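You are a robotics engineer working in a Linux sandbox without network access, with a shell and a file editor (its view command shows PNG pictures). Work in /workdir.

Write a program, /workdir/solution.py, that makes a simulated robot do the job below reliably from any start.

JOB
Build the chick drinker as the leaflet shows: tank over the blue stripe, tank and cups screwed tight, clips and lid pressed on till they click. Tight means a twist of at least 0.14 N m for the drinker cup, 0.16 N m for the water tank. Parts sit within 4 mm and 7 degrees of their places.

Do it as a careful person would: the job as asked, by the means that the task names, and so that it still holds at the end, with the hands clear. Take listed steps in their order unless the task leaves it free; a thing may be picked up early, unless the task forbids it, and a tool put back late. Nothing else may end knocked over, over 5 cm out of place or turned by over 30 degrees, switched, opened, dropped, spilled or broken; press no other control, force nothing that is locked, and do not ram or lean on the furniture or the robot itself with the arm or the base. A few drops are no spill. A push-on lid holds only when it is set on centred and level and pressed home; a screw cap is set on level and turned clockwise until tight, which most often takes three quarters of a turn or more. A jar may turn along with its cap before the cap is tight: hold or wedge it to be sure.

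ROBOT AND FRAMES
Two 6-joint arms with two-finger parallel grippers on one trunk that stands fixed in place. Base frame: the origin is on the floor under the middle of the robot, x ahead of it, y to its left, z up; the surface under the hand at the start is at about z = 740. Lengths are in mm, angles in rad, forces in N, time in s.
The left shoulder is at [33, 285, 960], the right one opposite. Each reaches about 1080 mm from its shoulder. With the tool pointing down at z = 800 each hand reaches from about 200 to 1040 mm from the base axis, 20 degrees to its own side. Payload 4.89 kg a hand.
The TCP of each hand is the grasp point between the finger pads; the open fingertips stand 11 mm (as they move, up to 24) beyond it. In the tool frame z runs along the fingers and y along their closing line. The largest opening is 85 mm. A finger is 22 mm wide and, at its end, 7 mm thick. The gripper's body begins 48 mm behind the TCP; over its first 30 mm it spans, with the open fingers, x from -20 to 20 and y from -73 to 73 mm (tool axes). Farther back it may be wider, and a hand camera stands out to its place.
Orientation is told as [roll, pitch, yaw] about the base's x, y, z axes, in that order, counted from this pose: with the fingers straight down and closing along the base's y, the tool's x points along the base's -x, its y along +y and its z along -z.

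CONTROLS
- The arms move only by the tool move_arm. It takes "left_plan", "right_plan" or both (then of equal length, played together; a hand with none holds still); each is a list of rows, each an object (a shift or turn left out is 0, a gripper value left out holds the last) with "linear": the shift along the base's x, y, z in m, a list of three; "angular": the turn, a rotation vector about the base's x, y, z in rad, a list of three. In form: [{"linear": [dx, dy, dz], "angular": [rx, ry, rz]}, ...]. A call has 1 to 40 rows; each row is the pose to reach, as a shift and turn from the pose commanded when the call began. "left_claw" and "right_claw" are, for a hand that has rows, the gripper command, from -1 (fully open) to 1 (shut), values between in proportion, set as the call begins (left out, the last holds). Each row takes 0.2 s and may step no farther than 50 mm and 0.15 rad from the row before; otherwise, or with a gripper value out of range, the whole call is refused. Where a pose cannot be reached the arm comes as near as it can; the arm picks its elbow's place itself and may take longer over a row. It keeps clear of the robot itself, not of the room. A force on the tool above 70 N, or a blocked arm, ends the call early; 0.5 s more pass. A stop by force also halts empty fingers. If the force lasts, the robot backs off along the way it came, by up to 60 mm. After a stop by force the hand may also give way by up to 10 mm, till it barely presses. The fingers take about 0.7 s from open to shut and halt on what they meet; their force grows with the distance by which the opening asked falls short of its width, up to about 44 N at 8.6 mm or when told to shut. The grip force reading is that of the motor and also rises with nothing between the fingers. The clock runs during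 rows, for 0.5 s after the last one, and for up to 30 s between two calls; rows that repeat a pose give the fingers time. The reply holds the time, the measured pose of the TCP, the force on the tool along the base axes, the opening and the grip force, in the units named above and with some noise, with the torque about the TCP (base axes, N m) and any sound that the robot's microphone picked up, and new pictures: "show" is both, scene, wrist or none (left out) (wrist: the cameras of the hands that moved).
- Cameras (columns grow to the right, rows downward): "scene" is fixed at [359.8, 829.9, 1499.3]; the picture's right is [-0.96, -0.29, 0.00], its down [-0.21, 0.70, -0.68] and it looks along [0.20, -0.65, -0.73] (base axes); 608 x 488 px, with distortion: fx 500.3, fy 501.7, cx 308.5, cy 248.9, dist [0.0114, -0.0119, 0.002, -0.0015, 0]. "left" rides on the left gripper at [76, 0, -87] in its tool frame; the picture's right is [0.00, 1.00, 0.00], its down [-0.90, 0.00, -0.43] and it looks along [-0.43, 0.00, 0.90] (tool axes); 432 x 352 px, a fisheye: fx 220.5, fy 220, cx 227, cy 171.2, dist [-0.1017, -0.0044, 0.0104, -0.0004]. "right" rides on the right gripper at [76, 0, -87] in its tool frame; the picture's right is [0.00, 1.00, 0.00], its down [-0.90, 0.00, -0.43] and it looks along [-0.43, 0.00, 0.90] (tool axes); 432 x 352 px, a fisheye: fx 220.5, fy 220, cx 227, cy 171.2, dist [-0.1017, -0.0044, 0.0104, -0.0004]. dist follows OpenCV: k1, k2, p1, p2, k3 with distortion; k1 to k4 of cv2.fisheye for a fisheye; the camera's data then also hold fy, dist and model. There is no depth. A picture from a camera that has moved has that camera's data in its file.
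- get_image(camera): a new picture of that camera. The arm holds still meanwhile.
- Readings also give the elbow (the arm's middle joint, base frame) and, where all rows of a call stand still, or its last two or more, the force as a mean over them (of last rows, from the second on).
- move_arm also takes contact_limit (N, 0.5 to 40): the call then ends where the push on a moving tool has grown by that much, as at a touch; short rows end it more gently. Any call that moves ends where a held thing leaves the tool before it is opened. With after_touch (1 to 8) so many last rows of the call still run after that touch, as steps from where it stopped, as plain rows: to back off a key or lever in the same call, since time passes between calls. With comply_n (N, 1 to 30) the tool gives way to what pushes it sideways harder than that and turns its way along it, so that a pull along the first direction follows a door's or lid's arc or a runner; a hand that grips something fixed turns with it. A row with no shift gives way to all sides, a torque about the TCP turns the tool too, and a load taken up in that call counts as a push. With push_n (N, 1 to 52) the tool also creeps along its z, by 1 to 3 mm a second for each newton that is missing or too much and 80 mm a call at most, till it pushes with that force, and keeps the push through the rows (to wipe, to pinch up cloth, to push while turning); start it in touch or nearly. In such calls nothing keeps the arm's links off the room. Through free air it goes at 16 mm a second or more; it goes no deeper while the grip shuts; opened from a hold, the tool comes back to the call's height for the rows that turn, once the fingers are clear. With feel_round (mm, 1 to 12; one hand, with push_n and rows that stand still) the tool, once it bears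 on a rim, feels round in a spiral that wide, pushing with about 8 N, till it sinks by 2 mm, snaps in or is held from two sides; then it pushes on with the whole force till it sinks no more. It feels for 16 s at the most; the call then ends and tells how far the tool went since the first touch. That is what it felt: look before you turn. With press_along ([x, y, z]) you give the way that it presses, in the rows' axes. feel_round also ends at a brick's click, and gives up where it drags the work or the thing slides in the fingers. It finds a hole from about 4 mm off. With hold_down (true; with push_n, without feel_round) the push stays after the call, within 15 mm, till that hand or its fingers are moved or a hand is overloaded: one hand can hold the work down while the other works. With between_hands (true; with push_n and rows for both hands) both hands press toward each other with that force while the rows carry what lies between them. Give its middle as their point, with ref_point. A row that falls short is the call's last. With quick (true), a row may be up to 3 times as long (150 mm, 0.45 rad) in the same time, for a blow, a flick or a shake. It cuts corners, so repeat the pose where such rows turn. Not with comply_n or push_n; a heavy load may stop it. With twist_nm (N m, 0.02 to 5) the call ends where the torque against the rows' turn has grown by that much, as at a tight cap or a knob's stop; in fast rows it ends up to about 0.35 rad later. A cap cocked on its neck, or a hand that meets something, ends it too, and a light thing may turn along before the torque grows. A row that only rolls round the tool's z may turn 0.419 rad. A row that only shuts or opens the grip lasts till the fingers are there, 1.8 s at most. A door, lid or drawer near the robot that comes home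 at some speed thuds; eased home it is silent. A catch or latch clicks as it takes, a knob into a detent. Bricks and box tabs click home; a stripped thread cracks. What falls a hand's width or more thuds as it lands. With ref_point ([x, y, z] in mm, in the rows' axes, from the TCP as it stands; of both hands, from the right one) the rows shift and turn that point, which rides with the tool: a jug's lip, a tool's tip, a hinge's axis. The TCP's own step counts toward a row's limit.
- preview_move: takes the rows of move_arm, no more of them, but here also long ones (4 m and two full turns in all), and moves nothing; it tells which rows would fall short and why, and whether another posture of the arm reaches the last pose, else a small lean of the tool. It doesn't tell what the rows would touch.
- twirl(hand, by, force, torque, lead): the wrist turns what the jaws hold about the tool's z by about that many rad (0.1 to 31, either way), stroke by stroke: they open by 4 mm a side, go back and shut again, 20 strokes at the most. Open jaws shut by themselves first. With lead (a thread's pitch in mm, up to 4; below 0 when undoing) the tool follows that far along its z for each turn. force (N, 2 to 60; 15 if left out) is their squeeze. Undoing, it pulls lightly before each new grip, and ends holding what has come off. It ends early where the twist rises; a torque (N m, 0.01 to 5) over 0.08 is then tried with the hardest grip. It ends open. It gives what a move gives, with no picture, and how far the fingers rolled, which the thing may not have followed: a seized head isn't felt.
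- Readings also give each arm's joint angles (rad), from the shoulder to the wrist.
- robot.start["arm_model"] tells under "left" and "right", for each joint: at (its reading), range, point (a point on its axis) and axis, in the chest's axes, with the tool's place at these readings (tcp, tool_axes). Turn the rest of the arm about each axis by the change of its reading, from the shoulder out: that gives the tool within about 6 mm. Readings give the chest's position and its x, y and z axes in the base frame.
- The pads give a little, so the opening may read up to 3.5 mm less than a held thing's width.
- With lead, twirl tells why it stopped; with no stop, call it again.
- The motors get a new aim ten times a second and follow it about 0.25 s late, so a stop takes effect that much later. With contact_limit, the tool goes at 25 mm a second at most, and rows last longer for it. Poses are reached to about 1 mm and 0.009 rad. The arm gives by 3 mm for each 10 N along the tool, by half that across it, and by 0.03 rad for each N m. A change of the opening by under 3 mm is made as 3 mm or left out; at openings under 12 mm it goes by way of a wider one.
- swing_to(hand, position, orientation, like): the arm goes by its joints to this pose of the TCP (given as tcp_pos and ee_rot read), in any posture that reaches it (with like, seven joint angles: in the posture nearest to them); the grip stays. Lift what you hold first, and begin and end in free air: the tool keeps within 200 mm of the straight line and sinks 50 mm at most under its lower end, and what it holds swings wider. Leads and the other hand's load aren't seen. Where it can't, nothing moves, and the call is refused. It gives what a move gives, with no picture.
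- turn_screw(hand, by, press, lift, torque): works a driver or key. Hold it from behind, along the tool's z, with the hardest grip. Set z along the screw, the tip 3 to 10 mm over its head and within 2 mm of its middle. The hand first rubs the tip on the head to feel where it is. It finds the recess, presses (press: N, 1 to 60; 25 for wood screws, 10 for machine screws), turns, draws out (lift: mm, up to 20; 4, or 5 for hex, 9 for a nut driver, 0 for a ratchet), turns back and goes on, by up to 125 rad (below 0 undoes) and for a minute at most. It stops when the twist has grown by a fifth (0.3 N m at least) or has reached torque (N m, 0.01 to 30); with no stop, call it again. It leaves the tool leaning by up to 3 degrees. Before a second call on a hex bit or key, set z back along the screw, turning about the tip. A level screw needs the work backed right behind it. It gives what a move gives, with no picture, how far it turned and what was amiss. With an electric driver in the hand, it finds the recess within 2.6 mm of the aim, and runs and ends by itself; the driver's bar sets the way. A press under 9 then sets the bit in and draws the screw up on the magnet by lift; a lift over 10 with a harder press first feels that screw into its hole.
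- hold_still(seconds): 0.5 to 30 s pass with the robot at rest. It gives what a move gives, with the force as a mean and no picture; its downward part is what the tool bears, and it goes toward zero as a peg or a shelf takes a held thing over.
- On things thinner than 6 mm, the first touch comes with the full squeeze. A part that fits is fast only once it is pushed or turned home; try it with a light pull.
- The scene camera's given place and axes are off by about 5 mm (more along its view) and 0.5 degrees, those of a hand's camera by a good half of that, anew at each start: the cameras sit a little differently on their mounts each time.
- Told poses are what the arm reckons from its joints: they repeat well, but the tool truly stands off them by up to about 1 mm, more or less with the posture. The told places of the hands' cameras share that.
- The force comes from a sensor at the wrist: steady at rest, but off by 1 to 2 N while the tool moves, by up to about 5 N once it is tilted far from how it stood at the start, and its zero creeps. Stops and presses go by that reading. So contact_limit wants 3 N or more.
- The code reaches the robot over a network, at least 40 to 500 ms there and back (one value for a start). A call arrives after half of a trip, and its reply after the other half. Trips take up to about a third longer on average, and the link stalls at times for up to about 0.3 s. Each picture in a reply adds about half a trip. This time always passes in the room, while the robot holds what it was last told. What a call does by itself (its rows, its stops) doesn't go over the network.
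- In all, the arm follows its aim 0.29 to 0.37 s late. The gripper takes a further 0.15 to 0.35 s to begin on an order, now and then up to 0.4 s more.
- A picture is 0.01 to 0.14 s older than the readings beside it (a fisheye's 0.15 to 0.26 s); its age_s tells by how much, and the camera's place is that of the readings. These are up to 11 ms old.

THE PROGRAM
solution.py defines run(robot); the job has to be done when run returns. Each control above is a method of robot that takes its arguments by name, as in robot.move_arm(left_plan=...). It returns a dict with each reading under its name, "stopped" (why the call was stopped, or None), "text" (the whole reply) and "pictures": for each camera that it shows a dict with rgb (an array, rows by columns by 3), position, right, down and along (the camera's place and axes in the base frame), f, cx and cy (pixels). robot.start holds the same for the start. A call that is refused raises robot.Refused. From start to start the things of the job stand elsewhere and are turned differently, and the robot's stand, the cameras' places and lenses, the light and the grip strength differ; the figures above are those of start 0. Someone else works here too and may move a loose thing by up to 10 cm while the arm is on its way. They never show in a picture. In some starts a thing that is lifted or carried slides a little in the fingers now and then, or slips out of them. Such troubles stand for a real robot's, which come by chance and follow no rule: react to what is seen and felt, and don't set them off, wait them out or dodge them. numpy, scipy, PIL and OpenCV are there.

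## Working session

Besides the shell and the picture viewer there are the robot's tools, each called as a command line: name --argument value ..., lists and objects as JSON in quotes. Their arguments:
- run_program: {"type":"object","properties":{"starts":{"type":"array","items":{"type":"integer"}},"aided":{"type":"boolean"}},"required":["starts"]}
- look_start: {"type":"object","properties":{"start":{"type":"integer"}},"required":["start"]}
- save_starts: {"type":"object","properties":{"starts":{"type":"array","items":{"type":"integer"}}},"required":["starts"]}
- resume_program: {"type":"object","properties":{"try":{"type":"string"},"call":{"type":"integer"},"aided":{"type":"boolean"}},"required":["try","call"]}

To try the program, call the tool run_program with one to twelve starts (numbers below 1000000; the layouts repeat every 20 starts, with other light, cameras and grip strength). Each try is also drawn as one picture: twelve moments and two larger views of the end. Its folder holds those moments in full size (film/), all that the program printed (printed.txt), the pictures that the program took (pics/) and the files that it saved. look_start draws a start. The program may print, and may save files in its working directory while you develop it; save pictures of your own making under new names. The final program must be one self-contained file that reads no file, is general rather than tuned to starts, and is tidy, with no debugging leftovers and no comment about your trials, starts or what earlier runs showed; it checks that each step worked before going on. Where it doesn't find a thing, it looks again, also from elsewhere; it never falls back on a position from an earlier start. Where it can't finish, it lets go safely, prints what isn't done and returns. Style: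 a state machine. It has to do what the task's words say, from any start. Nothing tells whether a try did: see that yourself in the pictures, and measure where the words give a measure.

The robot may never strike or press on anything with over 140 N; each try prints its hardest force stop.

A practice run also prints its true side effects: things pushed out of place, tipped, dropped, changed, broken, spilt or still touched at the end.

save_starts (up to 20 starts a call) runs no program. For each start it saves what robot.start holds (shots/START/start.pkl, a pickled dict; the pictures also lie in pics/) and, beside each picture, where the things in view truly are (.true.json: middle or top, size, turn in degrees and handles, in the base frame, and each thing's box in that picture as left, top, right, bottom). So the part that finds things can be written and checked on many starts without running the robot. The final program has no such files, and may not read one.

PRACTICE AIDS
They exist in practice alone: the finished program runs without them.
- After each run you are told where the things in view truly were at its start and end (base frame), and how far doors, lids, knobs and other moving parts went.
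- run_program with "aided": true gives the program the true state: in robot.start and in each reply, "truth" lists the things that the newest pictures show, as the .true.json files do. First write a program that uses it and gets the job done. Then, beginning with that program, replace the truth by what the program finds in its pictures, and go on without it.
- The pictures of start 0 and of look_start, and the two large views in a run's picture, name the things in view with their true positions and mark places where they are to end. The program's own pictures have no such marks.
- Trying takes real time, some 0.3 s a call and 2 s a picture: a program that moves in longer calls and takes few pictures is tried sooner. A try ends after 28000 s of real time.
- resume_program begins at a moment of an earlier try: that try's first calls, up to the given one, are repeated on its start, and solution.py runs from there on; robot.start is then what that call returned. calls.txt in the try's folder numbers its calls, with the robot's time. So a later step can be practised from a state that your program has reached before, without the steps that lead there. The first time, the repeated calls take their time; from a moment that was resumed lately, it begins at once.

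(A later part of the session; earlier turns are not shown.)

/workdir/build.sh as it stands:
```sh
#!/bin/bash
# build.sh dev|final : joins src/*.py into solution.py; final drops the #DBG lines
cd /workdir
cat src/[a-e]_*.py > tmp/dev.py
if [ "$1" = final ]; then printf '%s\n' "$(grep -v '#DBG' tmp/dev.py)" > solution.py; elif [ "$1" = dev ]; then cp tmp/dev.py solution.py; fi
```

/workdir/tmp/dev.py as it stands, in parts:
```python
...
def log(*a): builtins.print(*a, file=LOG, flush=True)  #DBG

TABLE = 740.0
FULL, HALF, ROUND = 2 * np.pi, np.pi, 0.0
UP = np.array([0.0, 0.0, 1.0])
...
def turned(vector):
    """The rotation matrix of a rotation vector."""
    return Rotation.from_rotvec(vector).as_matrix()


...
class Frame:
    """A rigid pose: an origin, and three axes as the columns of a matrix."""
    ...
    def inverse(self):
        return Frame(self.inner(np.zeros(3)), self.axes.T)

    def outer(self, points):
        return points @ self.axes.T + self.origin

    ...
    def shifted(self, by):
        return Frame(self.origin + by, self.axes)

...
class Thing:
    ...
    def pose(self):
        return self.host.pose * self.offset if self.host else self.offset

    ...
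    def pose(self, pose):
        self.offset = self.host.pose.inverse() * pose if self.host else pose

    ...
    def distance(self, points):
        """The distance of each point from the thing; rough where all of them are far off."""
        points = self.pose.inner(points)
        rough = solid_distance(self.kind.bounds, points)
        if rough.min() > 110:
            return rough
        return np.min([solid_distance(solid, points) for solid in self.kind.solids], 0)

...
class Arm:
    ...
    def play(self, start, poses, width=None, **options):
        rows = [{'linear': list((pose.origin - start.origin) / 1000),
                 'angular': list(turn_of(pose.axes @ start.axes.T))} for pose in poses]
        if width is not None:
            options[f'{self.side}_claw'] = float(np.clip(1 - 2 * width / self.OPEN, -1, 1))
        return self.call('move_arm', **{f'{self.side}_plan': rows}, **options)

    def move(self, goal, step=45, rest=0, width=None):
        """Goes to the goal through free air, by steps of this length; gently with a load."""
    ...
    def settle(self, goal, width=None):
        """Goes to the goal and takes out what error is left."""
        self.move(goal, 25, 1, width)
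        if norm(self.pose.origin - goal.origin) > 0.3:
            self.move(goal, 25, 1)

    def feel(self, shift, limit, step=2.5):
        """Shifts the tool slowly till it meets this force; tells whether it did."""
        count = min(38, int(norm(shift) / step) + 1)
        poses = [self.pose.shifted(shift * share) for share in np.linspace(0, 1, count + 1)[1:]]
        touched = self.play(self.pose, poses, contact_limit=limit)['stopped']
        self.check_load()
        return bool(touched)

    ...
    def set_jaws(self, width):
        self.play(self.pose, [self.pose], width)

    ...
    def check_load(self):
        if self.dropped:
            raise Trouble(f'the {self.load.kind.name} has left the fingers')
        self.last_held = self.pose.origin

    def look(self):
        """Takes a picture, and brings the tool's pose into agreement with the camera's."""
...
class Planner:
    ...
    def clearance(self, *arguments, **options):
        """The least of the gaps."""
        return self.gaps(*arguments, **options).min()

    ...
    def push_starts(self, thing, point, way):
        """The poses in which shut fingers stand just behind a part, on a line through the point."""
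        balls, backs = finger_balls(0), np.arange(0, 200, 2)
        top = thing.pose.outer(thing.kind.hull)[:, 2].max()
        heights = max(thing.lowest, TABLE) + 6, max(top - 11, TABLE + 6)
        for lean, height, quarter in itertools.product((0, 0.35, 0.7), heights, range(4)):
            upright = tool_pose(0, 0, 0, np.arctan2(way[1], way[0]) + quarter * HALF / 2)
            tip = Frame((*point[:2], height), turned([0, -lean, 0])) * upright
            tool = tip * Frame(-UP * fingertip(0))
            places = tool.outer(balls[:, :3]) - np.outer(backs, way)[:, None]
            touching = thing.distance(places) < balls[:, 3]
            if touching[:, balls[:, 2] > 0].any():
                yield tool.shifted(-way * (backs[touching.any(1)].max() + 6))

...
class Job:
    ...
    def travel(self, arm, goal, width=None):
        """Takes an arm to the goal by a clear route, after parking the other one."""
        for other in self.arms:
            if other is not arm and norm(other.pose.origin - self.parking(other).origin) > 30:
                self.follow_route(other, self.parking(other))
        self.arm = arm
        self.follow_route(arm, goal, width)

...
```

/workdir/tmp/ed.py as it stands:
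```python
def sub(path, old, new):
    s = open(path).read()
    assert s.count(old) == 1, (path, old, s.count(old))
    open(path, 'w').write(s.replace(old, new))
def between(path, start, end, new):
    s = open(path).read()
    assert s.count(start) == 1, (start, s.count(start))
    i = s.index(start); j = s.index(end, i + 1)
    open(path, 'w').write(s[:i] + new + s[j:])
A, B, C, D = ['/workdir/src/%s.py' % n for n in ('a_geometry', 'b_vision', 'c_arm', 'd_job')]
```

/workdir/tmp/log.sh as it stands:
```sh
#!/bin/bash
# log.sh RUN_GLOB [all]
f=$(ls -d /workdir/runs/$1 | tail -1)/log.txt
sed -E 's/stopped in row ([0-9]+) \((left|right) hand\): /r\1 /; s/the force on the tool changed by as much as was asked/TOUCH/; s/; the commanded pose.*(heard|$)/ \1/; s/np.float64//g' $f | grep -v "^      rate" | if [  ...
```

```bash
cd /workdir/tmp; python3 - <<'E'
from ed import *
sub(C,"""        top = thing.pose.outer(thing.kind.hull)[:, 2].max()
        heights = max(thing.lowest, TABLE) + 6, max(top - 11, TABLE + 6)
""","""        heights = max(thing.lowest, TABLE) + 6, TABLE + 46  # at its foot, or over the stand's base
""")
E
cd ..; ./build.sh; awk 'length>100 && !/#DBG/' src/*.py; cd tmp; cat exp_inject2.py;  export OMP_NUM_THREADS=1 OPENBLAS_NUM_THREADS=1; (timeout 560 python3 t_flush.py 0,8,16,24,32,40,48,56,64,72,80,88 > w2.txt 2>&1 &); timeout 560 python3 t_flush.py 96,101,104,109,112,120,128,136,140,144,152,160 > w3.txt 2>&1; sleep 30; cat w2.txt w3.txt
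```

```text
class Inject(Job):
    MOST_TROUBLES = 60

    def align(self):
        arm, seat, world = self.arm, self.seat, self.world
        self.done = getattr(self, 'done', [])
        if seat.part not in self.done:
            self.done.append(seat.part)
            rnd = np.random.default_rng(int(abs(arm.pose.origin[0] * 10)))
            where = rnd.choice(['wall', 'wall', 'ledge', 'part']) if seat.part not in ('pipe', 'tank') else 'wall'
            th, st = arm.load, world.stand
            others = [t for t in world.things if t is not th]
            for _ in range(6000):
                lo = world.loose() or [st]
                p = lo[rnd.integers(len(lo))].pose.origin + np.r_[rnd.normal(0, 50, 2), 0] if where == 'part' else st.pose.origin + np.r_[rnd.uniform(-1, 0.6) * 130, rnd.uniform(-1, 1) * 220, 0]
                a = rnd.uniform(0, FULL)
                axes = turned(np.array([np.cos(a), np.sin(a), 0]) * rnd.choice([0, 0.5, 0.8]) * (seat.part != 'pipe')) @ turned(UP * rnd.uniform(0, FULL)) @ th.pose.axes
                pose = Frame(p, axes); pts = pose.outer(th.kind.hull)
                pose = pose.shifted(UP * (TABLE + 41 * (where == 'ledge') - pts[:, 2].min())); pts = pose.outer(th.kind.hull)
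                if where == 'ledge' and st.kind.bounds.flat_distance(st.pose.inner(pose.outer(th.kind.middle))) > -8: continue
                gap = min(t.distance(pts).min() for t in others)
                if not 0.5 < gap < 8: continue
                goal = pose.shifted(UP * rnd.uniform(35, 90)) * th.offset.inverse()
                if self.planner.clearance(arm, [goal, goal.shifted(UP * 60)], arm.width + 16, load=(th.kind, th.offset)) > 12:
                    log('INJECT', seat.part, where, goal)
                    self.travel(arm, goal)
                    arm.set_jaws(arm.width + 14)
                    arm.play(arm.pose, [arm.pose] * 3)
                    arm.play(arm.pose, [arm.pose.shifted(UP * 30), arm.pose.shifted(UP * 60)])
                    arm.set_jaws(0)
                    arm.check_load()
                    break
        return super().align()


def run(robot):
    Inject(robot).run()
ok   0 pipe (90, 0, 0) front rel [-66. -64.  14.] x 719.0 19s LSHOVE([   0. -140.] off 0 z 6 lean 0.4 1s) R~0.0 L0.0
ok   8 pipe (0, 0, 0) front rel [-72. -52.  15.] x 763.0 32s LSHOVE([   0. -150.] off 0 z 6 lean 0.0 3s) L0.0
ok   16 pipe (90, 0, 0) front rel [-74.  82.  14.] x 661.0 13s LSHOVE([-57. -57.] off -128 z 6 lean 0.4 2s) R~0.0 L0.0
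ok   24 pipe (0, 0, 0) back rel [70.  1. 15.] x 905.0 20s LSHOVE([ 65. -27.] off 155 z 6 lean 0.0 3s) LP0.4 L0.0
ok   32 pipe (0, 0, 0) back rel [ 69. -32.  15.] x 854.0 27s LSHOVE([   0. -170.] off 0 z 6 lean 0.0 3s) LP0.0 L0.0
ok   40 pipe (0, 0, 0) back rel [71. 18. 15.] x 806.0 17s LSHOVE([64. 64.] off -126 z 6 lean 0.0 2s) L0.0
ok   48 pipe (90, 0, 0) front rel [-70. -35.  14.] x 615.0 33s RSHOVE([-60.   0.] off 152 z 6 lean 0.0 2s) LP0.0 R0.0
ok   56 pipe (-90, 0, 0) front rel [-70. -40.  14.] x 765.0 16s RSHOVE([-60.   0.] off 152 z 6 lean 0.0 1s) L~0.0 L0.0
ok   64 pipe (-90, 0, 0) front rel [-66.  63.  14.] x 669.0 13s RSHOVE([  0. 140.] off -0 z 6 lean 0.4 2s) L~0.0 L0.0
ok   72 pipe (-90, 0, 0) front rel [-69.  69.  14.] x 666.0 11s LSHOVE([-65. -27.] off -146 z 6 lean 0.0 1s) L~0.0 L0.0
ok   80 pipe (0, 0, 0) back rel [ 66. -27.  15.] x 951.0 10s LSHOVE([   0. -180.] off 0 z 6 lean 0.0 2s) L~0.7 L0.0
ok   88 pipe (90, 0, 0) front rel [-65.  53.  14.] x 670.0 17s RSHOVE([  0. 150.] off -0 z 6 lean 0.4 3s) L~0.0 L0.0
12 of 12
ok   96 pipe (0, 0, 0) front rel [-67. -74.  15.] x 618.0 25s RSHOVE([-64.  64.] off 111 z 6 lean 0.0 2s) L0.0
ok   101 tank (0, 90, 0) front rel [-78.  36.  27.] x 607.0 9s RSHOVE([-38.  92.] off 0 z 46 lean 0.4 2s) L~0.9 L0.0
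ok   104 pipe (-90, 0, 0) front rel [-70.  67.  14.] x 765.0 22s LSHOVE([  0. 130.] off -0 z 6 lean 0.0 1s) L~0.0 L0.0
ok   109 tank (0, 90, 0) front rel [-81.  47.  27.] x 654.0 9s Rstr~0.0 RSHOVE([-34.  83.] off -0 z 46 lean 0.4 2s) R~0.4 L0.0
ok   112 pipe (0, 0, 0) back rel [ 66. -87.  15.] x 801.0 15s LSHOVE([  69. -166.] off 75 z 6 lean 0.0 4s) L0.0
ok   120 pipe (90, 0, 0) front rel [-70.  28.  14.] x 615.0 24s LSHOVE([-60.   0.] off -152 z 6 lean 0.0 1s) R~0.0 L0.0
ok   128 pipe (90, 0, 0) front rel [-68.  17.  14.] x 767.0 21s LSHOVE([  0. 180.] off -0 z 6 lean 0.0 1s) L~0.0 L0.0
ok   136 pipe (0, 0, 0) front rel [-72.  23.  15.] x 663.0 12s LSHOVE([-60.   0.] off -152 z 6 lean 0.0 2s) L0.0
ok   140 float (0, 103, 0) left rel [ 22. 170.  13.] x 857.0 9s LSHOVE([-85.  85.] off -25 z 6 lean 0.0 2s) L~0.8 L0.0
ok   144 pipe (-90, 0, 0) front rel [-68.  73.  14.] x 617.0 18s RSHOVE([  0. 130.] off -0 z 6 lean 0.0 1s) L~0.0 L0.0
ok   152 pipe (0, 0, 0) front rel [-69.  -7.  15.] x 716.0 20s RSHOVE([-65.  27.] off 145 z 6 lean 0.0 1s) L0.0
ok   160 pipe (90, 0, 0) front rel [-68. -26.  14.] x 667.0 16s RSHOVE([-70.   0.] off 152 z 6 lean 0.4 1s) L~0.0 L0.0
12 of 12
```

```bash
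cd /workdir; cat > tmp/exp_inject3.py <<'E'


class Inject(Job):
    MOST_TROUBLES = 60

    def align(self):
        arm, seat, world = self.arm, self.seat, self.world
        self.done = getattr(self, 'done', [])
        if self.done.count(seat.part) < (2 if seat.part in ('pipe', 'tank') else 1):
            self.done.append(seat.part)
            rnd = np.random.default_rng(int(abs(arm.pose.origin[0] * 10)))
            th, st = arm.load, world.stand
            others = [t for t in world.things if t is not th]
            for _ in range(1500):
                long = seat.part in ('pipe', 'tank')
                n = np.array([(-1, 0, 0), (-1, 0, 0), (-1, 0, 0), (1, 0, 0), (0, 1, 0), (0, -1, 0)][rnd.integers(4 if long else 6)], float)
                t = np.cross(UP, n)
                tilt = 0 if seat.part == 'pipe' else 1.15 if long else rnd.choice([0, 0.8, 1.1])
                yaw = rnd.choice([-1, 1]) * HALF / 2 if seat.part == 'pipe' else rnd.integers(4) * HALF / 2
                axes = turned(n * tilt * rnd.choice([-1, 1])) @ turned(UP * (yaw + rnd.normal(0, 0.01)))
                pose = Frame(st.pose.origin + t * rnd.uniform(-1, 1) * (70 if long else 120 if n[0] else 35), axes) * Frame(-th.kind.middle)
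                pts = pose.outer(th.kind.hull)
                pose = pose.shifted(UP * (TABLE - pts[:, 2].min()) + n * ((50 if n[0] else 150) + rnd.uniform(2, 5) - ((pts - st.pose.origin) @ n).min()))
                pts = pose.outer(th.kind.hull)
                if min(o.distance(pts).min() for o in others) < 1: continue
                for rise in (8, 25, 42, 55):
                    goal = pose.shifted(UP * rise) * th.offset.inverse()
                    if self.planner.clearance(arm, [goal, goal.shifted(UP * 60)], arm.width + 16) > 5 and self.planner.clearance(arm, [goal.shifted(UP * 60)], arm.width + 16, load=(th.kind, th.offset)) > 5:
                        log('INJECT', seat.part, n, goal)
                        self.travel(arm, goal.shifted(UP * 60))
                        arm.look()
                        arm.settle(goal.shifted(UP * 60))
                        arm.feel(goal.origin - arm.pose.origin, 8, 5)
                        arm.set_jaws(arm.width + 14)
                        arm.play(arm.pose, [arm.pose] * 3)
                        arm.move(arm.pose * Frame(-UP * 50))
                        arm.set_jaws(0)
                        arm.check_load()
                        break
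        return super().align()


def run(robot):
    Inject(robot).run()
E
./build.sh; cat tmp/dev.py tmp/exp_inject3.py > solution.py; python3 -m py_compile solution.py
```

```text
(no output)
```

run_program --starts '[71,100,101,102,103,104,105,106]' --aided true

```text
start 71: the program ran to its end; ended at 2693 s after 1071 calls; force stops 0; side effects: none; picture: runs/036_start71/film.png
truly, at the start (base frame, mm): square pipe middle [482.0, 370.0, 755.0], turned -86.0 degrees; end plug middle [751.0, 536.0, 752.0], turned -84.0 degrees; end plug middle [690.0, 559.0, 752.0], turned 64.0 degrees; cup float middle [492.0, 33.0, 761.0], turned -156.0 degrees; cup float middle [753.0, -47.0, 761.0], turned 96.0 degrees; cup float middle [463.0, -46.0, 761.0], turned -3.0 degrees; tank strainer middle [717.0, -355.0, 760.0], turned 100.0 degrees; saddle clip middle [570.0, 207.0, 749.0], turned -16.0 degrees; saddle clip middle [681.0, 416.0, 749.0], turned -130.0 degrees; drinker cup middle [821.0, -221.0, 759.0], turned -84.0 degrees; drinker cup middle [730.0, -116.0, 759.0], turned 149.0 degrees; drinker cup middle [553.0, -208.0, 759.0], turned 48.0 degrees; water tank middle [610.0, 5.0, 810.0], turned -34.0 degrees; tank lid middle [767.0, 383.0, 754.0], turned 144.0 degrees; drinker stand middle [735.0, 180.0, 779.0], turned -90.0 degrees
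truly, at the end (base frame, mm): square pipe middle [735.0, 179.0, 811.0], turned -90.0 degrees; end plug middle [736.0, 16.0, 807.0], turned -90.0 degrees; end plug middle [735.0, 341.0, 807.0], turned 90.0 degrees; cup float middle [735.0, 59.0, 855.0], turned -141.0 degrees; cup float middle [736.0, 220.0, 855.0], turned 9.0 degrees; cup float middle [735.0, 138.0, 855.0], turned 26.0 degrees; tank strainer middle [501.0, -209.0, 760.0], turned 131.0 degrees; saddle clip middle [735.0, 100.0, 814.0], turned 90.0 degrees; saddle clip middle [735.0, 260.0, 814.0], turned -90.0 degrees; drinker cup middle [736.0, 59.0, 837.0], turned -54.0 degrees; drinker cup middle [735.0, 219.0, 837.0], turned 95.0 degrees; drinker cup middle [735.0, 139.0, 837.0], turned 84.0 degrees; water tank middle [170.0, 70.0, 73.0], turned 5.0 degrees; tank lid middle [767.0, 383.0, 754.0], turned 144.0 degrees; drinker stand middle [735.0, 180.0, 779.0], turned -90.0 degrees
align: the pipe has left the fingers
align: the pipe has left the fingers
align: the clip has left the fingers
grasp: the jaws did not shut on the clip
align: the plug has left the fingers
align: the cup has left the fingers
align: the float has left the fingers
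align: the tank has left the fingers
shove: found no way to take a tank to its place
Not done: tank, strainer, lid.

start 100: the program ran to its end; ended at 1260 s after 577 calls; force stops 0; side effects: none; picture: runs/036_start100/film.png
truly, at the start (base frame, mm): square pipe middle [605.0, 118.0, 755.0], turned -102.0 degrees; end plug middle [493.0, 536.0, 752.0], turned -156.0 degrees; end plug middle [850.0, 400.0, 752.0], turned -40.0 degrees; cup float middle [489.0, -236.0, 761.0], turned -19.0 degrees; cup float middle [456.0, -177.0, 761.0], turned 147.0 degrees; cup float middle [512.0, 47.0, 761.0], turned 167.0 degrees; tank strainer middle [774.0, -37.0, 760.0], turned -86.0 degrees; saddle clip middle [566.0, 539.0, 749.0], turned -77.0 degrees; saddle clip middle [506.0, 417.0, 749.0], turned 71.0 degrees; drinker cup middle [895.0, 20.0, 759.0], turned -5.0 degrees; drinker cup middle [896.0, -166.0, 759.0], turned 116.0 degrees; drinker cup middle [710.0, -173.0, 759.0], turned 72.0 degrees; water tank middle [773.0, -310.0, 810.0], turned 59.0 degrees; tank lid middle [741.0, 440.0, 754.0], turned 132.0 degrees; drinker stand middle [735.0, 180.0, 779.0], turned -90.0 degrees
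truly, at the end (base frame, mm): square pipe middle [736.0, 183.0, 811.0], turned -90.0 degrees; end plug middle [736.0, 20.0, 807.0], turned -90.0 degrees; end plug middle [381.0, 570.0, 758.0], turned 90.0 degrees; cup float middle [489.0, -236.0, 761.0], turned -19.0 degrees; cup float middle [456.0, -177.0, 761.0], turned 147.0 degrees; cup float middle [512.0, 47.0, 761.0], turned 167.0 degrees; tank strainer middle [774.0, -37.0, 760.0], turned -86.0 degrees; saddle clip middle [735.0, 262.0, 814.0], turned -89.0 degrees; saddle clip middle [736.0, 102.0, 814.0], turned 90.0 degrees; drinker cup middle [895.0, 20.0, 759.0], turned -5.0 degrees; drinker cup middle [896.0, -166.0, 759.0], turned 116.0 degrees; drinker cup middle [710.0, -173.0, 759.0], turned 72.0 degrees; water tank middle [773.0, -310.0, 810.0], turned 59.0 degrees; tank lid middle [741.0, 440.0, 754.0], turned 132.0 degrees; drinker stand middle [736.0, 182.0, 779.0], turned -90.0 degrees
align: the pipe has left the fingers
align: the pipe has left the fingers
align: the clip has left the fingers
align: the plug has left the fingers
set_down: the plug did not come to rest on the table
set_down: the plug did not come to rest on the table
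set_down: the plug did not come to rest on the table
set_down: the plug did not come to rest on the table
set_down: the plug did not come to rest on the table
set_down: the plug did not come to rest on the table
set_down: the plug did not come to rest on the table
set_down: the plug did not come to rest on the table
set_down: the plug did not come to rest on the table
set_down: the plug did not come to rest on the table
set_down: the plug did not come to rest on the table
set_down: the plug did not come to rest on the table
set_down: the plug did not come to rest on the table
set_down: the plug did not come to rest on the table
set_down: the plug did not come to rest on the table
set_down: the plug did not come to rest on the table
set_down: the plug did not come to rest on the table
set_down: the plug did not come to rest on the table
set_down: the plug did not come to rest on the table
set_down: the plug did not come to rest on the table
set_down: the plug did not come to rest on the table
set_down: the plug did not come to rest on the table
set_down: the plug did not come to rest on the table
set_down: the plug did not come to rest on the table
set_down: the plug did not come to rest on the table
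set_down: the plug did not come to rest on the table
set_down: the plug did not come to rest on the table
Not done: plug, cup, cup, cup, float, float, float, tank, strainer, lid.

start 101: the program ran to its end; ended at 973 s after 305 calls; force stops 0; side effects: none; picture: runs/036_start101/film.png
truly, at the start (base frame, mm): square pipe middle [649.0, 100.0, 755.0], turned -89.0 degrees; end plug middle [535.0, 203.0, 752.0], turned 71.0 degrees; end plug middle [779.0, 428.0, 752.0], turned -23.0 degrees; cup float middle [494.0, -205.0, 761.0], turned 80.0 degrees; cup float middle [846.0, -56.0, 761.0], turned 37.0 degrees; cup float middle [588.0, -56.0, 761.0], turned 94.0 degrees; tank strainer middle [760.0, -126.0, 760.0], turned 107.0 degrees; saddle clip middle [833.0, 375.0, 749.0], turned -12.0 degrees; saddle clip middle [695.0, 508.0, 749.0], turned -103.0 degrees; drinker cup middle [520.0, 89.0, 759.0], turned -37.0 degrees; drinker cup middle [752.0, -276.0, 759.0], turned 145.0 degrees; drinker cup middle [840.0, -207.0, 759.0], turned 89.0 degrees; water tank middle [761.0, -26.0, 810.0], turned 46.0 degrees; tank lid middle [596.0, 374.0, 754.0], turned -142.0 degrees; drinker stand middle [735.0, 180.0, 779.0], turned -90.0 degrees
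truly, at the end (base frame, mm): square pipe middle [665.0, 166.0, 755.0], turned 90.0 degrees; end plug middle [535.0, 203.0, 752.0], turned 71.0 degrees; end plug middle [779.0, 428.0, 752.0], turned -23.0 degrees; cup float middle [494.0, -205.0, 761.0], turned 80.0 degrees; cup float middle [846.0, -56.0, 761.0], turned 37.0 degrees; cup float middle [588.0, -56.0, 761.0], turned 94.0 degrees; tank strainer middle [760.0, -126.0, 760.0], turned 107.0 degrees; saddle clip middle [833.0, 375.0, 749.0], turned -12.0 degrees; saddle clip middle [695.0, 508.0, 749.0], turned -103.0 degrees; drinker cup middle [520.0, 89.0, 759.0], turned -37.0 degrees; drinker cup middle [752.0, -276.0, 759.0], turned 145.0 degrees; drinker cup middle [840.0, -207.0, 759.0], turned 89.0 degrees; water tank middle [761.0, -26.0, 810.0], turned 46.0 degrees; tank lid middle [596.0, 374.0, 754.0], turned -142.0 degrees; drinker stand middle [735.0, 180.0, 779.0], turned -90.0 degrees
align: the pipe has left the fingers
Not done: pipe, clip, clip, plug, plug, cup, cup, cup, float, float, float, tank, strainer, lid.

start 102: the program ran to its end; ended at 853 s after 296 calls; force stops 0; side effects: none; picture: runs/036_start102/film.png
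truly, at the start (base frame, mm): square pipe middle [375.0, 31.0, 755.0], turned -122.0 degrees; end plug middle [652.0, 430.0, 752.0], turned 21.0 degrees; end plug middle [504.0, 489.0, 752.0], turned -143.0 degrees; cup float middle [813.0, 34.0, 761.0], turned 8.0 degrees; cup float middle [567.0, -7.0, 761.0], turned 86.0 degrees; cup float middle [887.0, -235.0, 761.0], turned -104.0 degrees; tank strainer middle [702.0, -338.0, 760.0], turned -5.0 degrees; saddle clip middle [830.0, 317.0, 749.0], turned 110.0 degrees; saddle clip middle [785.0, 183.0, 749.0], turned -119.0 degrees; drinker cup middle [560.0, 198.0, 759.0], turned -24.0 degrees; drinker cup middle [787.0, -88.0, 759.0], turned -24.0 degrees; drinker cup middle [684.0, -74.0, 759.0], turned 166.0 degrees; water tank middle [550.0, 77.0, 810.0], turned -90.0 degrees; tank lid middle [594.0, 538.0, 754.0], turned -165.0 degrees; drinker stand middle [685.0, 130.0, 779.0], turned -90.0 degrees
truly, at the end (base frame, mm): square pipe middle [617.0, 196.0, 755.0], turned 90.0 degrees; end plug middle [652.0, 430.0, 752.0], turned 21.0 degrees; end plug middle [504.0, 489.0, 752.0], turned -143.0 degrees; cup float middle [813.0, 34.0, 761.0], turned 8.0 degrees; cup float middle [567.0, -7.0, 761.0], turned 86.0 degrees; cup float middle [887.0, -235.0, 761.0], turned -104.0 degrees; tank strainer middle [702.0, -338.0, 760.0], turned -5.0 degrees; saddle clip middle [830.0, 317.0, 749.0], turned 110.0 degrees; saddle clip middle [785.0, 183.0, 749.0], turned -119.0 degrees; drinker cup middle [560.0, 198.0, 759.0], turned -24.0 degrees; drinker cup middle [787.0, -88.0, 759.0], turned -24.0 degrees; drinker cup middle [684.0, -74.0, 759.0], turned 166.0 degrees; water tank middle [550.0, 77.0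, 810.0], turned -90.0 degrees; tank lid middle [594.0, 538.0, 754.0], turned -165.0 degrees; drinker stand middle [685.0, 130.0, 779.0], turned -90.0 degrees
align: the pipe has left the fingers
Not done: pipe, clip, clip, plug, plug, cup, cup, cup, float, float, float, tank, strainer, lid.

start 103: the program ran to its end; ended at 2737 s after 1094 calls; force stops 0; side effects: none; picture: runs/036_start103/film.png
truly, at the start (base frame, mm): square pipe middle [628.0, 328.0, 755.0], turned -97.0 degrees; end plug middle [491.0, 459.0, 752.0], turned 96.0 degrees; end plug middle [635.0, 540.0, 752.0], turned -120.0 degrees; cup float middle [703.0, -102.0, 761.0], turned 175.0 degrees; cup float middle [885.0, 19.0, 761.0], turned 137.0 degrees; cup float middle [901.0, -180.0, 761.0], turned 172.0 degrees; tank strainer middle [582.0, 75.0, 760.0], turned -58.0 degrees; saddle clip middle [542.0, 296.0, 749.0], turned 94.0 degrees; saddle clip middle [698.0, 643.0, 749.0], turned -9.0 degrees; drinker cup middle [677.0, -34.0, 759.0], turned -141.0 degrees; drinker cup middle [771.0, -155.0, 759.0], turned -141.0 degrees; drinker cup middle [739.0, -277.0, 759.0], turned -178.0 degrees; water tank middle [787.0, -72.0, 810.0], turned 103.0 degrees; tank lid middle [754.0, 492.0, 754.0], turned 170.0 degrees; drinker stand middle [735.0, 230.0, 779.0], turned -90.0 degrees
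truly, at the end (base frame, mm): square pipe middle [735.0, 227.0, 811.0], turned -90.0 degrees; end plug middle [734.0, 390.0, 807.0], turned 90.0 degrees; end plug middle [735.0, 65.0, 807.0], turned -90.0 degrees; cup float middle [735.0, 108.0, 855.0], turned -156.0 degrees; cup float middle [735.0, 267.0, 855.0], turned 63.0 degrees; cup float middle [735.0, 187.0, 855.0], turned 180.0 degrees; tank strainer middle [574.0, 72.0, 760.0], turned -58.0 degrees; saddle clip middle [734.0, 308.0, 815.0], turned 90.0 degrees; saddle clip middle [735.0, 148.0, 814.0], turned -89.0 degrees; drinker cup middle [735.0, 187.0, 837.0], turned 147.0 degrees; drinker cup middle [735.0, 107.0, 837.0], turned -111.0 degrees; drinker cup middle [734.0, 267.0, 837.0], turned -175.0 degrees; water tank middle [368.0, 252.0, 767.0], turned 90.0 degrees; tank lid middle [754.0, 492.0, 754.0], turned 170.0 degrees
grasp: the pipe has left the fingers
align: the pipe has left the fingers
grasp: the pipe has left the fingers
recover: the left arm was stopped: stopped in row 1 (left hand): the held thing left the tool; the commanded pose is now the measured one
align: the pipe has left the fingers
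align: the clip has left the fingers
align: the plug has left the fingers
align: the cup has left the fingers
set_down: the cup has left the fingers
align: the float has left the fingers
align: the tank has left the fingers
align: the tank has left the fingers
approach: the right arm fell short
recover: the right arm fell short
recover: the right arm fell short
recover: the right arm fell short
recover: the right arm fell short
recover: the right arm fell short
recover: the right arm fell short
recover: the right arm fell short
recover: the right arm fell short
recover: the right arm fell short
recover: the right arm fell short
recover: the right arm fell short
recover: the right arm fell short
recover: the right arm fell short
recover: the right arm fell short
recover: the right arm fell short
recover: the right arm fell short
recover: the right arm fell short
recover: the right arm fell short
recover: the right arm fell short
recover: the right arm fell short
recover: the right arm fell short
recover: the right arm fell short
recover: the right arm fell short
recover: the right arm fell short
recover: the right arm fell short
recover: the right arm fell short
recover: the right arm fell short
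recover: the right arm fell short
recover: the right arm fell short
recover: the right arm fell short
recover: the right arm fell short
recover: the right arm fell short
recover: the right arm fell short
recover: the right arm fell short
recover: the right arm fell short
recover: the right arm fell short
recover: the right arm fell short
recover: the right arm fell short
recover: the right arm fell short
recover: the right arm fell short
recover: the right arm fell short
recover: the right arm fell short
recover: the right arm fell short
recover: the right arm fell short
recover: the right arm fell short
recover: the right arm fell short
recover: the right arm fell short
Not done: tank, strainer, lid.

start 104: the program ran to its end; ended at 1010 s after 300 calls; force stops 0; side effects: none; picture: runs/036_start104/film.png
truly, at the start (base frame, mm): square pipe middle [557.0, 224.0, 755.0], turned -174.0 degrees; end plug middle [897.0, 472.0, 752.0], turned -60.0 degrees; end plug middle [603.0, 506.0, 752.0], turned 122.0 degrees; cup float middle [614.0, 14.0, 761.0], turned -129.0 degrees; cup float middle [719.0, 93.0, 761.0], turned 68.0 degrees; cup float middle [866.0, -23.0, 761.0], turned -78.0 degrees; tank strainer middle [942.0, 153.0, 760.0], turned 10.0 degrees; saddle clip middle [747.0, 143.0, 749.0], turned 102.0 degrees; saddle clip middle [977.0, 352.0, 749.0], turned -95.0 degrees; drinker cup middle [722.0, 6.0, 759.0], turned 101.0 degrees; drinker cup middle [747.0, -269.0, 759.0], turned -154.0 degrees; drinker cup middle [953.0, -287.0, 759.0], turned 52.0 degrees; water tank middle [906.0, -152.0, 810.0], turned 52.0 degrees; tank lid middle [705.0, 388.0, 754.0], turned -28.0 degrees; drinker stand middle [835.0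, 230.0, 779.0], turned -90.0 degrees
truly, at the end (base frame, mm): square pipe middle [905.0, 165.0, 755.0], turned 90.0 degrees; end plug middle [897.0, 472.0, 752.0], turned -60.0 degrees; end plug middle [603.0, 506.0, 752.0], turned 122.0 degrees; cup float middle [614.0, 14.0, 761.0], turned -129.0 degrees; cup float middle [719.0, 93.0, 761.0], turned 68.0 degrees; cup float middle [866.0, -23.0, 761.0], turned -78.0 degrees; tank strainer middle [944.0, 154.0, 760.0], turned 8.0 degrees; saddle clip middle [747.0, 143.0, 749.0], turned 102.0 degrees; saddle clip middle [988.0, 348.0, 749.0], turned -100.0 degrees; drinker cup middle [722.0, 6.0, 759.0], turned 101.0 degrees; drinker cup middle [747.0, -269.0, 759.0], turned -154.0 degrees; drinker cup middle [953.0, -287.0, 759.0], turned 52.0 degrees; water tank middle [906.0, -152.0, 810.0], turned 52.0 degrees; tank lid middle [705.0, 388.0, 754.0], turned -28.0 degrees; drinker stand middle [835.0, 230.0, 779.0], turned -90.0 degrees
align: the pipe has left the fingers
align: the pipe has left the fingers
Not done: pipe, clip, clip, plug, plug, cup, cup, cup, float, float, float, tank, strainer, lid.

start 105: the program ran to its end; ended at 419 s after 147 calls; force stops 0; side effects: none; picture: runs/036_start105/film.png
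truly, at the start (base frame, mm): square pipe middle [445.0, 59.0, 755.0], turned 107.0 degrees; end plug middle [469.0, 385.0, 752.0], turned -147.0 degrees; end plug middle [537.0, 297.0, 752.0], turned 81.0 degrees; cup float middle [585.0, -109.0, 761.0], turned -55.0 degrees; cup float middle [670.0, 24.0, 761.0], turned -73.0 degrees; cup float middle [666.0, -213.0, 761.0], turned 36.0 degrees; tank strainer middle [813.0, -94.0, 760.0], turned 24.0 degrees; saddle clip middle [580.0, 471.0, 749.0], turned -24.0 degrees; saddle clip middle [591.0, 385.0, 749.0], turned -44.0 degrees; drinker cup middle [979.0, -104.0, 759.0], turned -15.0 degrees; drinker cup middle [490.0, -238.0, 759.0], turned 133.0 degrees; drinker cup middle [590.0, 192.0, 759.0], turned 86.0 degrees; water tank middle [703.0, -53.0, 810.0], turned 158.0 degrees; tank lid middle [715.0, 523.0, 754.0], turned 159.0 degrees; drinker stand middle [685.0, 230.0, 779.0], turned -90.0 degrees; leaflet middle [918.0, 188.0, 873.0], turned -89.0 degrees
truly, at the end (base frame, mm): square pipe middle [753.0, 269.0, 755.0], turned 91.0 degrees; end plug middle [469.0, 385.0, 752.0], turned -147.0 degrees; end plug middle [537.0, 297.0, 752.0], turned 81.0 degrees; cup float middle [585.0, -109.0, 761.0], turned -55.0 degrees; cup float middle [670.0, 24.0, 761.0], turned -73.0 degrees; cup float middle [666.0, -213.0, 761.0], turned 36.0 degrees; tank strainer middle [813.0, -94.0, 760.0], turned 24.0 degrees; saddle clip middle [580.0, 471.0, 749.0], turned -24.0 degrees; saddle clip middle [591.0, 385.0, 749.0], turned -44.0 degrees; drinker cup middle [979.0, -104.0, 759.0], turned -15.0 degrees; drinker cup middle [490.0, -238.0, 759.0], turned 133.0 degrees; drinker cup middle [590.0,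 192.0, 759.0], turned 86.0 degrees; water tank middle [703.0, -53.0, 810.0], turned 158.0 degrees; tank lid middle [713.0, 524.0, 754.0], turned 162.0 degrees; drinker stand middle [685.0, 230.0, 779.0], turned -90.0 degrees; leaflet middle [918.0, 188.0, 873.0], turned -89.0 degrees
align: the pipe has left the fingers
align: the pipe has left the fingers
shove: found no way to take a pipe to its place
Not done: pipe, clip, clip, plug, plug, cup, cup, cup, float, float, float, tank, strainer, lid.

start 106: the program ran to its end; ended at 2804 s after 1107 calls; force stops 0; side effects: none; picture: runs/036_start106/film.png
truly, at the start (base frame, mm): square pipe middle [442.0, 389.0, 755.0], turned -90.0 degrees; end plug middle [688.0, 470.0, 752.0], turned 150.0 degrees; end plug middle [516.0, 458.0, 752.0], turned 19.0 degrees; cup float middle [725.0, -193.0, 761.0], turned -55.0 degrees; cup float middle [533.0, -85.0, 761.0], turned -122.0 degrees; cup float middle [536.0, 160.0, 761.0], turned -179.0 degrees; tank strainer middle [710.0, 34.0, 760.0], turned 37.0 degrees; saddle clip middle [770.0, 296.0, 749.0], turned 26.0 degrees; saddle clip middle [568.0, 546.0, 749.0], turned 127.0 degrees; drinker cup middle [718.0, -77.0, 759.0], turned 161.0 degrees; drinker cup middle [612.0, -223.0, 759.0], turned -3.0 degrees; drinker cup middle [797.0, 216.0, 759.0], turned 28.0 degrees; water tank middle [606.0, 79.0, 810.0], turned -16.0 degrees; tank lid middle [844.0, 439.0, 754.0], turned -131.0 degrees; drinker stand middle [685.0, 280.0, 779.0], turned -90.0 degrees
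truly, at the end (base frame, mm): square pipe middle [685.0, 279.0, 811.0], turned -90.0 degrees; end plug middle [685.0, 442.0, 807.0], turned 90.0 degrees; end plug middle [685.0, 117.0, 807.0], turned -90.0 degrees; cup float middle [685.0, 319.0, 855.0], turned -55.0 degrees; cup float middle [686.0, 239.0, 855.0], turned -32.0 degrees; cup float middle [686.0, 159.0, 855.0], turned -143.0 degrees; tank strainer middle [685.0, 401.0, 954.0], turned -85.0 degrees; saddle clip middle [685.0, 200.0, 814.0], turned -90.0 degrees; saddle clip middle [685.0, 360.0, 814.0], turned 90.0 degrees; drinker cup middle [685.0, 159.0, 837.0], turned 177.0 degrees; drinker cup middle [685.0, 319.0, 837.0], turned 44.0 degrees; drinker cup middle [685.0, 239.0, 837.0], turned -124.0 degrees; water tank middle [685.0, 401.0, 888.0], turned -168.0 degrees; tank lid middle [685.0, 401.0, 981.0], turned 117.0 degrees; drinker stand middle [685.0, 280.0, 779.0], turned -90.0 degrees
align: the pipe has left the fingers
align: the pipe has left the fingers
align: the clip has left the fingers
approach: the right arm fell short
align: the plug has left the fingers
align: the stand is not where it was
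align: the cup has left the fingers
align: the float has left the fingers
align: the tank has left the fingers
align: the tank has left the fingers
align: the strainer has left the fingers
align: the lid has left the fingers
The drinker is built.
```

```bash
cd /workdir; for s in 101 102; do echo == $s; tmp/log.sh 036_start$s all | cut -c1-200 | grep -A16 -m2 -E "^SHOVE"; tmp/log.sh 036_start$s | grep -E "shove|identified" | cut -c1-200; done
```

```text
== 101
SHOVE pipe
  shove right pipe<666.7 166.3 740.0 y1.574 t0.000> <694.1 4.1 768.2 y-1.574 t-0.350> [-70.    0.2   0. ]
    #83 217s l <705.7 127.1 1060.0 y2.410 t-0.006> w84.8 F [ 0.5  0.3 -0.5] T [-0.03  0.09 -0.02]  
    #84 221s l <439.4 580.1 1060.1 y0.000 t-0.003> w84.8 F [ 0.4 -0.1 -0.2] T [ 0.02  0.06 -0.01]  
  route 1.02 50 [<440.3 -579.9 1180.3 y0.002 t-0.000>, <654.2 -22.6 1180.3 y-1.598 t-0.000>]
    #85 224s r <439.8 -579.8 1179.7 y0.003 t-0.007> w0.0 F [-0.1  0.  -0.5] T [-0.01 -0.02  0.  ]  
    #86 227s r <653.9 -22.5 1180.0 y-1.597 t-0.002> w0.0 F [-0.3 -0.1 -0.3] T [ 0.01 -0.07  0.01]  
    #87 230s r <694.3 3.9 836.7 y-1.577 t-0.348> w0.0 F [-1.4  0.3 -0.2] T [-0.05 -0.18 -0.01]  
    #88 picture [ 0.97 -0.34  0.14]
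RECOVER pipe
    #89 234s r <694.4 3.7 904.6 y-1.577 t-0.348> w0.0 F [-1.3  0.5 -0.8] T [-0.07 -0.22 -0.03]  
PLAN pipe
SEARCH pipe
    #90 236s r <694.7 3.7 1059.7 y-1.577 t-0.348> w0.0 F [-1.1  0.1 -1. ] T [-0.04 -0.19 -0.01]  
    #91 240s r <439.9 -579.8 1060.3 y0.002 t-0.002> w0.0 F [-0.1  0.4 -0.1] T [-0.06  0.   -0.01]  
    #92 244s l <679.6 187.1 1060.0 y-1.799 t-0.003> w84.8 F [-0.2  0.3  0. ] T [-0.05 -0.02 -0.03]  
    #93 246s l <678.5 185.5 1029.7 y-1.808 t-0.003> w84.8 F [0.1 0.5 0.2] T [-0.07  0.02 -0.02]  
--
SHOVE pipe
  shove right pipe<666.7 166.3 740.0 y1.574 t0.000> <694.1 4.1 768.2 y-1.574 t-0.350> [-70.    0.2   0. ]
    #108 304s l <717.5 194.8 1059.7 y-2.782 t-0.002> w84.8 F [ 0.1  0.4 -0.2] T [-0.05  0.02 -0.02]  
    #109 310s l <439.8 579.6 1059.7 y0.002 t-0.005> w84.8 F [ 0.8  0.1 -0.1] T [ 0.01  0.11 -0.02]  
    #110 314s r <694.4 3.3 1061.1 y-1.577 t-0.353> w0.0 F [-1.2  0.6 -0.8] T [-0.09 -0.19 -0.04]  
    #111 317s r <693.8 5.0 835.7 y-1.577 t-0.349> w0.0 F [-0.9  1.  -0.1] T [-0.13 -0.11 -0.04]  
    #112 picture [ 0.65 -0.34 -0.03]
RECOVER pipe
    #113 322s r <693.7 5.0 903.3 y-1.577 t-0.347> w0.0 F [-1.3  0.7 -0.7] T [-0.11 -0.2  -0.04]  
PLAN pipe
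SEARCH pipe
    #114 323s r <693.3 4.8 1060.4 y-1.577 t-0.347> w0.0 F [-1.1  0.8 -0.6] T [-0.1  -0.18 -0.06]  
    #115 327s r <440.3 -579.7 1059.9 y0.004 t-0.002> w0.0 F [-0.1  0.7 -0.2] T [-0.11 -0.03  0.01]  
    #116 330s l <579.4 364.1 1060.4 y-1.422 t-0.007> w84.8 F [ 0.1  0.5 -0.3] T [-0.08  0.03 -0.01]  
    #117 333s l <718.3 149.7 1060.0 y-2.841 t-0.003> w84.8 F [0.4 0.7 0.1] T [-0.1   0.06 -0.02]  
    #118 335s l <719.0 149.6 1030.5 y-2.841 t-0.004> w84.8 F [ 0.   0.4 -0.2] T [-0.04  0.   -0.01]  
    #119 picture [ 1.01  0.7  -0.8 ]
  identified 1.65 pipe<666.7 166.3 740.0 y1.574 t0.000> [666.66 166.28 755.  ]
  shove right pipe<666.7 166.3 740.0 y1.574 t0.000> <694.1 4.1 768.2 y-1.574 t-0.350> [-70.    0.2   0. ]
  identified 1.65 pipe<666.7 166.3 740.0 y1.574 t0.000> [666.68 166.28 755.  ]
  shove right pipe<666.7 166.3 740.0 y1.574 t0.000> <694.1 4.1 768.2 y-1.574 t-0.350> [-70.    0.2   0. ]
  identified 1.67 pipe<666.7 166.2 740.0 y1.574 t0.000> [666.7 166.2 755. ]
  shove right pipe<666.7 166.2 740.0 y1.574 t0.000> <694.1 4.0 768.2 y-1.574 t-0.350> [-70.    0.2   0. ]
  identified 1.66 pipe<666.9 166.4 740.0 y1.574 t0.000> [666.89 166.39 755.  ]
  shove right pipe<666.9 166.4 740.0 y1.574 t0.000> <694.3 4.2 768.2 y-1.574 t-0.350> [-70.    0.2   0. ]
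  identified 1.66 pipe<666.7 166.3 740.0 y1.574 t0.000> [666.74 166.33 755.  ]
  shove right pipe<666.7 166.3 740.0 y1.574 t0.000> <694.2 4.2 768.2 y-1.574 t-0.350> [-70.    0.2   0. ]
  identified 1.70 pipe<666.7 166.2 740.0 y1.574 t0.000> [666.73 166.22 755.  ]
  shove right pipe<666.7 166.2 740.0 y1.574 t0.000> <694.2 4.1 768.2 y-1.574 t-0.350> [-70.    0.2   0. ]
  identified 1.67 pipe<666.6 166.4 740.0 y1.574 t0.000> [666.61 166.45 755.  ]
  shove right pipe<666.6 166.4 740.0 y1.574 t0.000> <694.0 4.3 768.2 y-1.574 t-0.350> [-70.    0.2   0. ]
  identified 1.66 pipe<666.6 166.2 740.0 y1.574 t0.000> [666.64 166.24 755.  ]
  shove right pipe<666.6 166.2 740.0 y1.574 t0.000> <694.1 4.1 768.2 y-1.574 t-0.350> [-70.    0.2   0. ]
  identified 1.69 pipe<666.7 166.4 740.0 y1.574 t0.000> [666.71 166.44 755.  ]
  shove right pipe<666.7 166.4 740.0 y1.574 t0.000> <694.1 4.3 768.2 y-1.574 t-0.350> [-70.    0.2   0. ]
  identified 1.66 pipe<666.7 166.4 740.0 y1.574 t0.000> [666.67 166.36 755.  ]
== 102
SHOVE pipe
  shove left pipe<617.3 197.2 740.0 y1.578 t0.000> <641.6 363.6 769.6 y-2.750 t-0.000> [-64.69 -26.74   0.  ]
    #93 227s l <606.5 160.8 933.8 y1.440 t-0.002> w0.0 F [ 0.4  0.2 -0.6] T [-0.01  0.06 -0.01]  
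    #94 231s l <624.0 261.3 934.1 y-0.660 t-0.004> w0.0 F [-0.1 -0.3 -0.8] T [ 0.06 -0.02  0.01]  
    #95 235s l <641.2 363.6 933.9 y-2.749 t-0.000> w0.0 F [-0.1 -0.9 -0.2] T [ 0.14 -0.03 -0.01]  
    #96 236s l <641.8 363.7 837.7 y-2.747 t-0.000> w0.0 F [0.6 0.  0.2] T [0.02 0.08 0.02]  
    #97 picture [ 0.72  0.65 -0.7 ]
RECOVER pipe
    #98 242s l <641.6 363.6 905.5 y-2.747 t-0.000> w0.0 F [ 0.2  0.  -0.3] T [ 0.02  0.02 -0.01]  
PLAN pipe
SEARCH pipe
    #99 243s l <642.1 363.7 1030.4 y-2.748 t-0.005> w84.8 F [-0.1  0.2 -0.8] T [-0.01 -0.01 -0.01]  
    #100 246s l <625.2 251.3 1029.6 y-1.719 t-0.005> w84.8 F [ 0.5  0.2 -0.3] T [-0.02  0.08 -0.01]  
    #101 picture [ 0.59  0.88 -0.42]
    #102 250s l <565.3 177.4 1029.6 y0.366 t-0.005> w84.8 F [0.8 0.  0. ] T [0.02 0.13 0.  ]  
    #103 picture [ 0.79  0.97 -0.68]
    #104 255s l <659.8 162.2 1030.0 y2.442 t-0.006> w84.8 F [-0.1 -0.2  0.2] T [ 0.02 -0.01  0.  ]  
--
SHOVE pipe
  shove left pipe<617.2 197.2 740.0 y1.578 t0.000> <641.5 363.6 769.6 y-2.750 t-0.000> [-64.69 -26.74   0.  ]
    #117 306s l <640.9 363.7 874.7 y-2.750 t-0.011> w0.0 F [0.4 0.4 0.3] T [-0.05  0.05  0.  ]  
    #118 307s l <641.5 363.5 837.5 y-2.751 t-0.002> w0.0 F [0.4 0.3 0.3] T [-0.03  0.06  0.01]  
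    #119 picture [ 0.83  0.49 -0.2 ]
RECOVER pipe
    #120 311s l <641.8 362.6 906.3 y-2.751 t-0.002> w0.0 F [-0.1  0.5  0. ] T [-0.05 -0.04 -0.01]  
PLAN pipe
SEARCH pipe
    #121 313s l <641.7 362.6 1030.0 y-2.751 t-0.007> w84.8 F [-0.1  0.3 -0.5] T [-0.04 -0.01 -0.02]  
    #122 316s l <625.3 252.0 1029.6 y-1.719 t-0.007> w84.8 F [-0.1  0.5  0.3] T [-0.07 -0.01  0.  ]  
    #123 picture [ 0.79  0.71 -0.54]
    #124 320s l <566.2 177.6 1030.1 y0.366 t-0.004> w84.8 F [ 0.7  0.4 -0.5] T [-0.04  0.11  0.  ]  
    #125 picture [ 0.73  1.01 -0.75]
    #126 325s l <659.2 161.8 1030.3 y2.449 t-0.002> w84.8 F [-0.3 -0.1 -0.1] T [ 0.01 -0.05  0.  ]  
    #127 picture [ 0.73  0.72 -0.8 ]
      places 0.95 [614. 234. 760.] 0.57 [629. 304. 942.] 0.34 [664. 113. 927.] 0.19 [670. 153. 948.]
  identified 1.53 pipe<617.3 197.2 740.0 y1.578 t0.000> [617.26 197.23 755.  ]
  shove left pipe<617.3 197.2 740.0 y1.578 t0.000> <641.6 363.6 769.6 y-2.750 t-0.000> [-64.69 -26.74   0.  ]
  identified 1.61 pipe<617.2 197.2 740.0 y1.578 t0.000> [617.22 197.23 755.  ]
  shove left pipe<617.2 197.2 740.0 y1.578 t0.000> <641.5 363.6 769.6 y-2.750 t-0.000> [-64.69 -26.74   0.  ]
  identified 1.59 pipe<617.2 197.1 740.0 y1.578 t0.000> [617.24 197.13 755.  ]
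  shove left pipe<617.2 197.1 740.0 y1.578 t0.000> <641.5 363.5 769.6 y-2.750 t-0.000> [-64.69 -26.74   0.  ]
  identified 1.58 pipe<617.2 197.0 740.0 y1.578 t0.000> [617.2  197.04 755.  ]
  shove left pipe<617.2 197.0 740.0 y1.578 t0.000> <641.5 363.4 769.6 y-2.750 t-0.000> [-64.69 -26.74   0.  ]
  identified 1.54 pipe<617.0 197.2 740.0 y1.578 t0.000> [617.03 197.17 755.  ]
  shove left pipe<617.0 197.2 740.0 y1.578 t0.000> <641.3 363.5 769.6 y-2.750 t-0.000> [-64.69 -26.74   0.  ]
  identified 1.54 pipe<617.2 197.2 740.0 y1.577 t0.000> [617.21 197.15 755.  ]
  shove left pipe<617.2 197.2 740.0 y1.577 t0.000> <641.5 363.4 769.6 y-2.750 t-0.000> [-64.69 -26.74   0.  ]
  identified 1.58 pipe<617.2 197.1 740.0 y1.577 t0.000> [617.17 197.13 755.  ]
  shove left pipe<617.2 197.1 740.0 y1.577 t0.000> <641.5 363.4 769.6 y-2.750 t-0.000> [-64.69 -26.74   0.  ]
  identified 1.51 pipe<617.2 197.2 740.0 y1.578 t0.000> [617.23 197.16 755.  ]
  shove left pipe<617.2 197.2 740.0 y1.578 t0.000> <641.5 363.5 769.6 y-2.750 t-0.000> [-64.69 -26.74   0.  ]
  identified 1.59 pipe<617.3 197.2 740.0 y1.578 t0.000> [617.26 197.22 755.  ]
  shove left pipe<617.3 197.2 740.0 y1.578 t0.000> <641.6 363.5 769.6 y-2.750 t-0.000> [-64.69 -26.74   0.  ]
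  identified 1.57 pipe<617.1 196.9 740.0 y1.578 t0.000> [617.1  196.95 755.  ]
```

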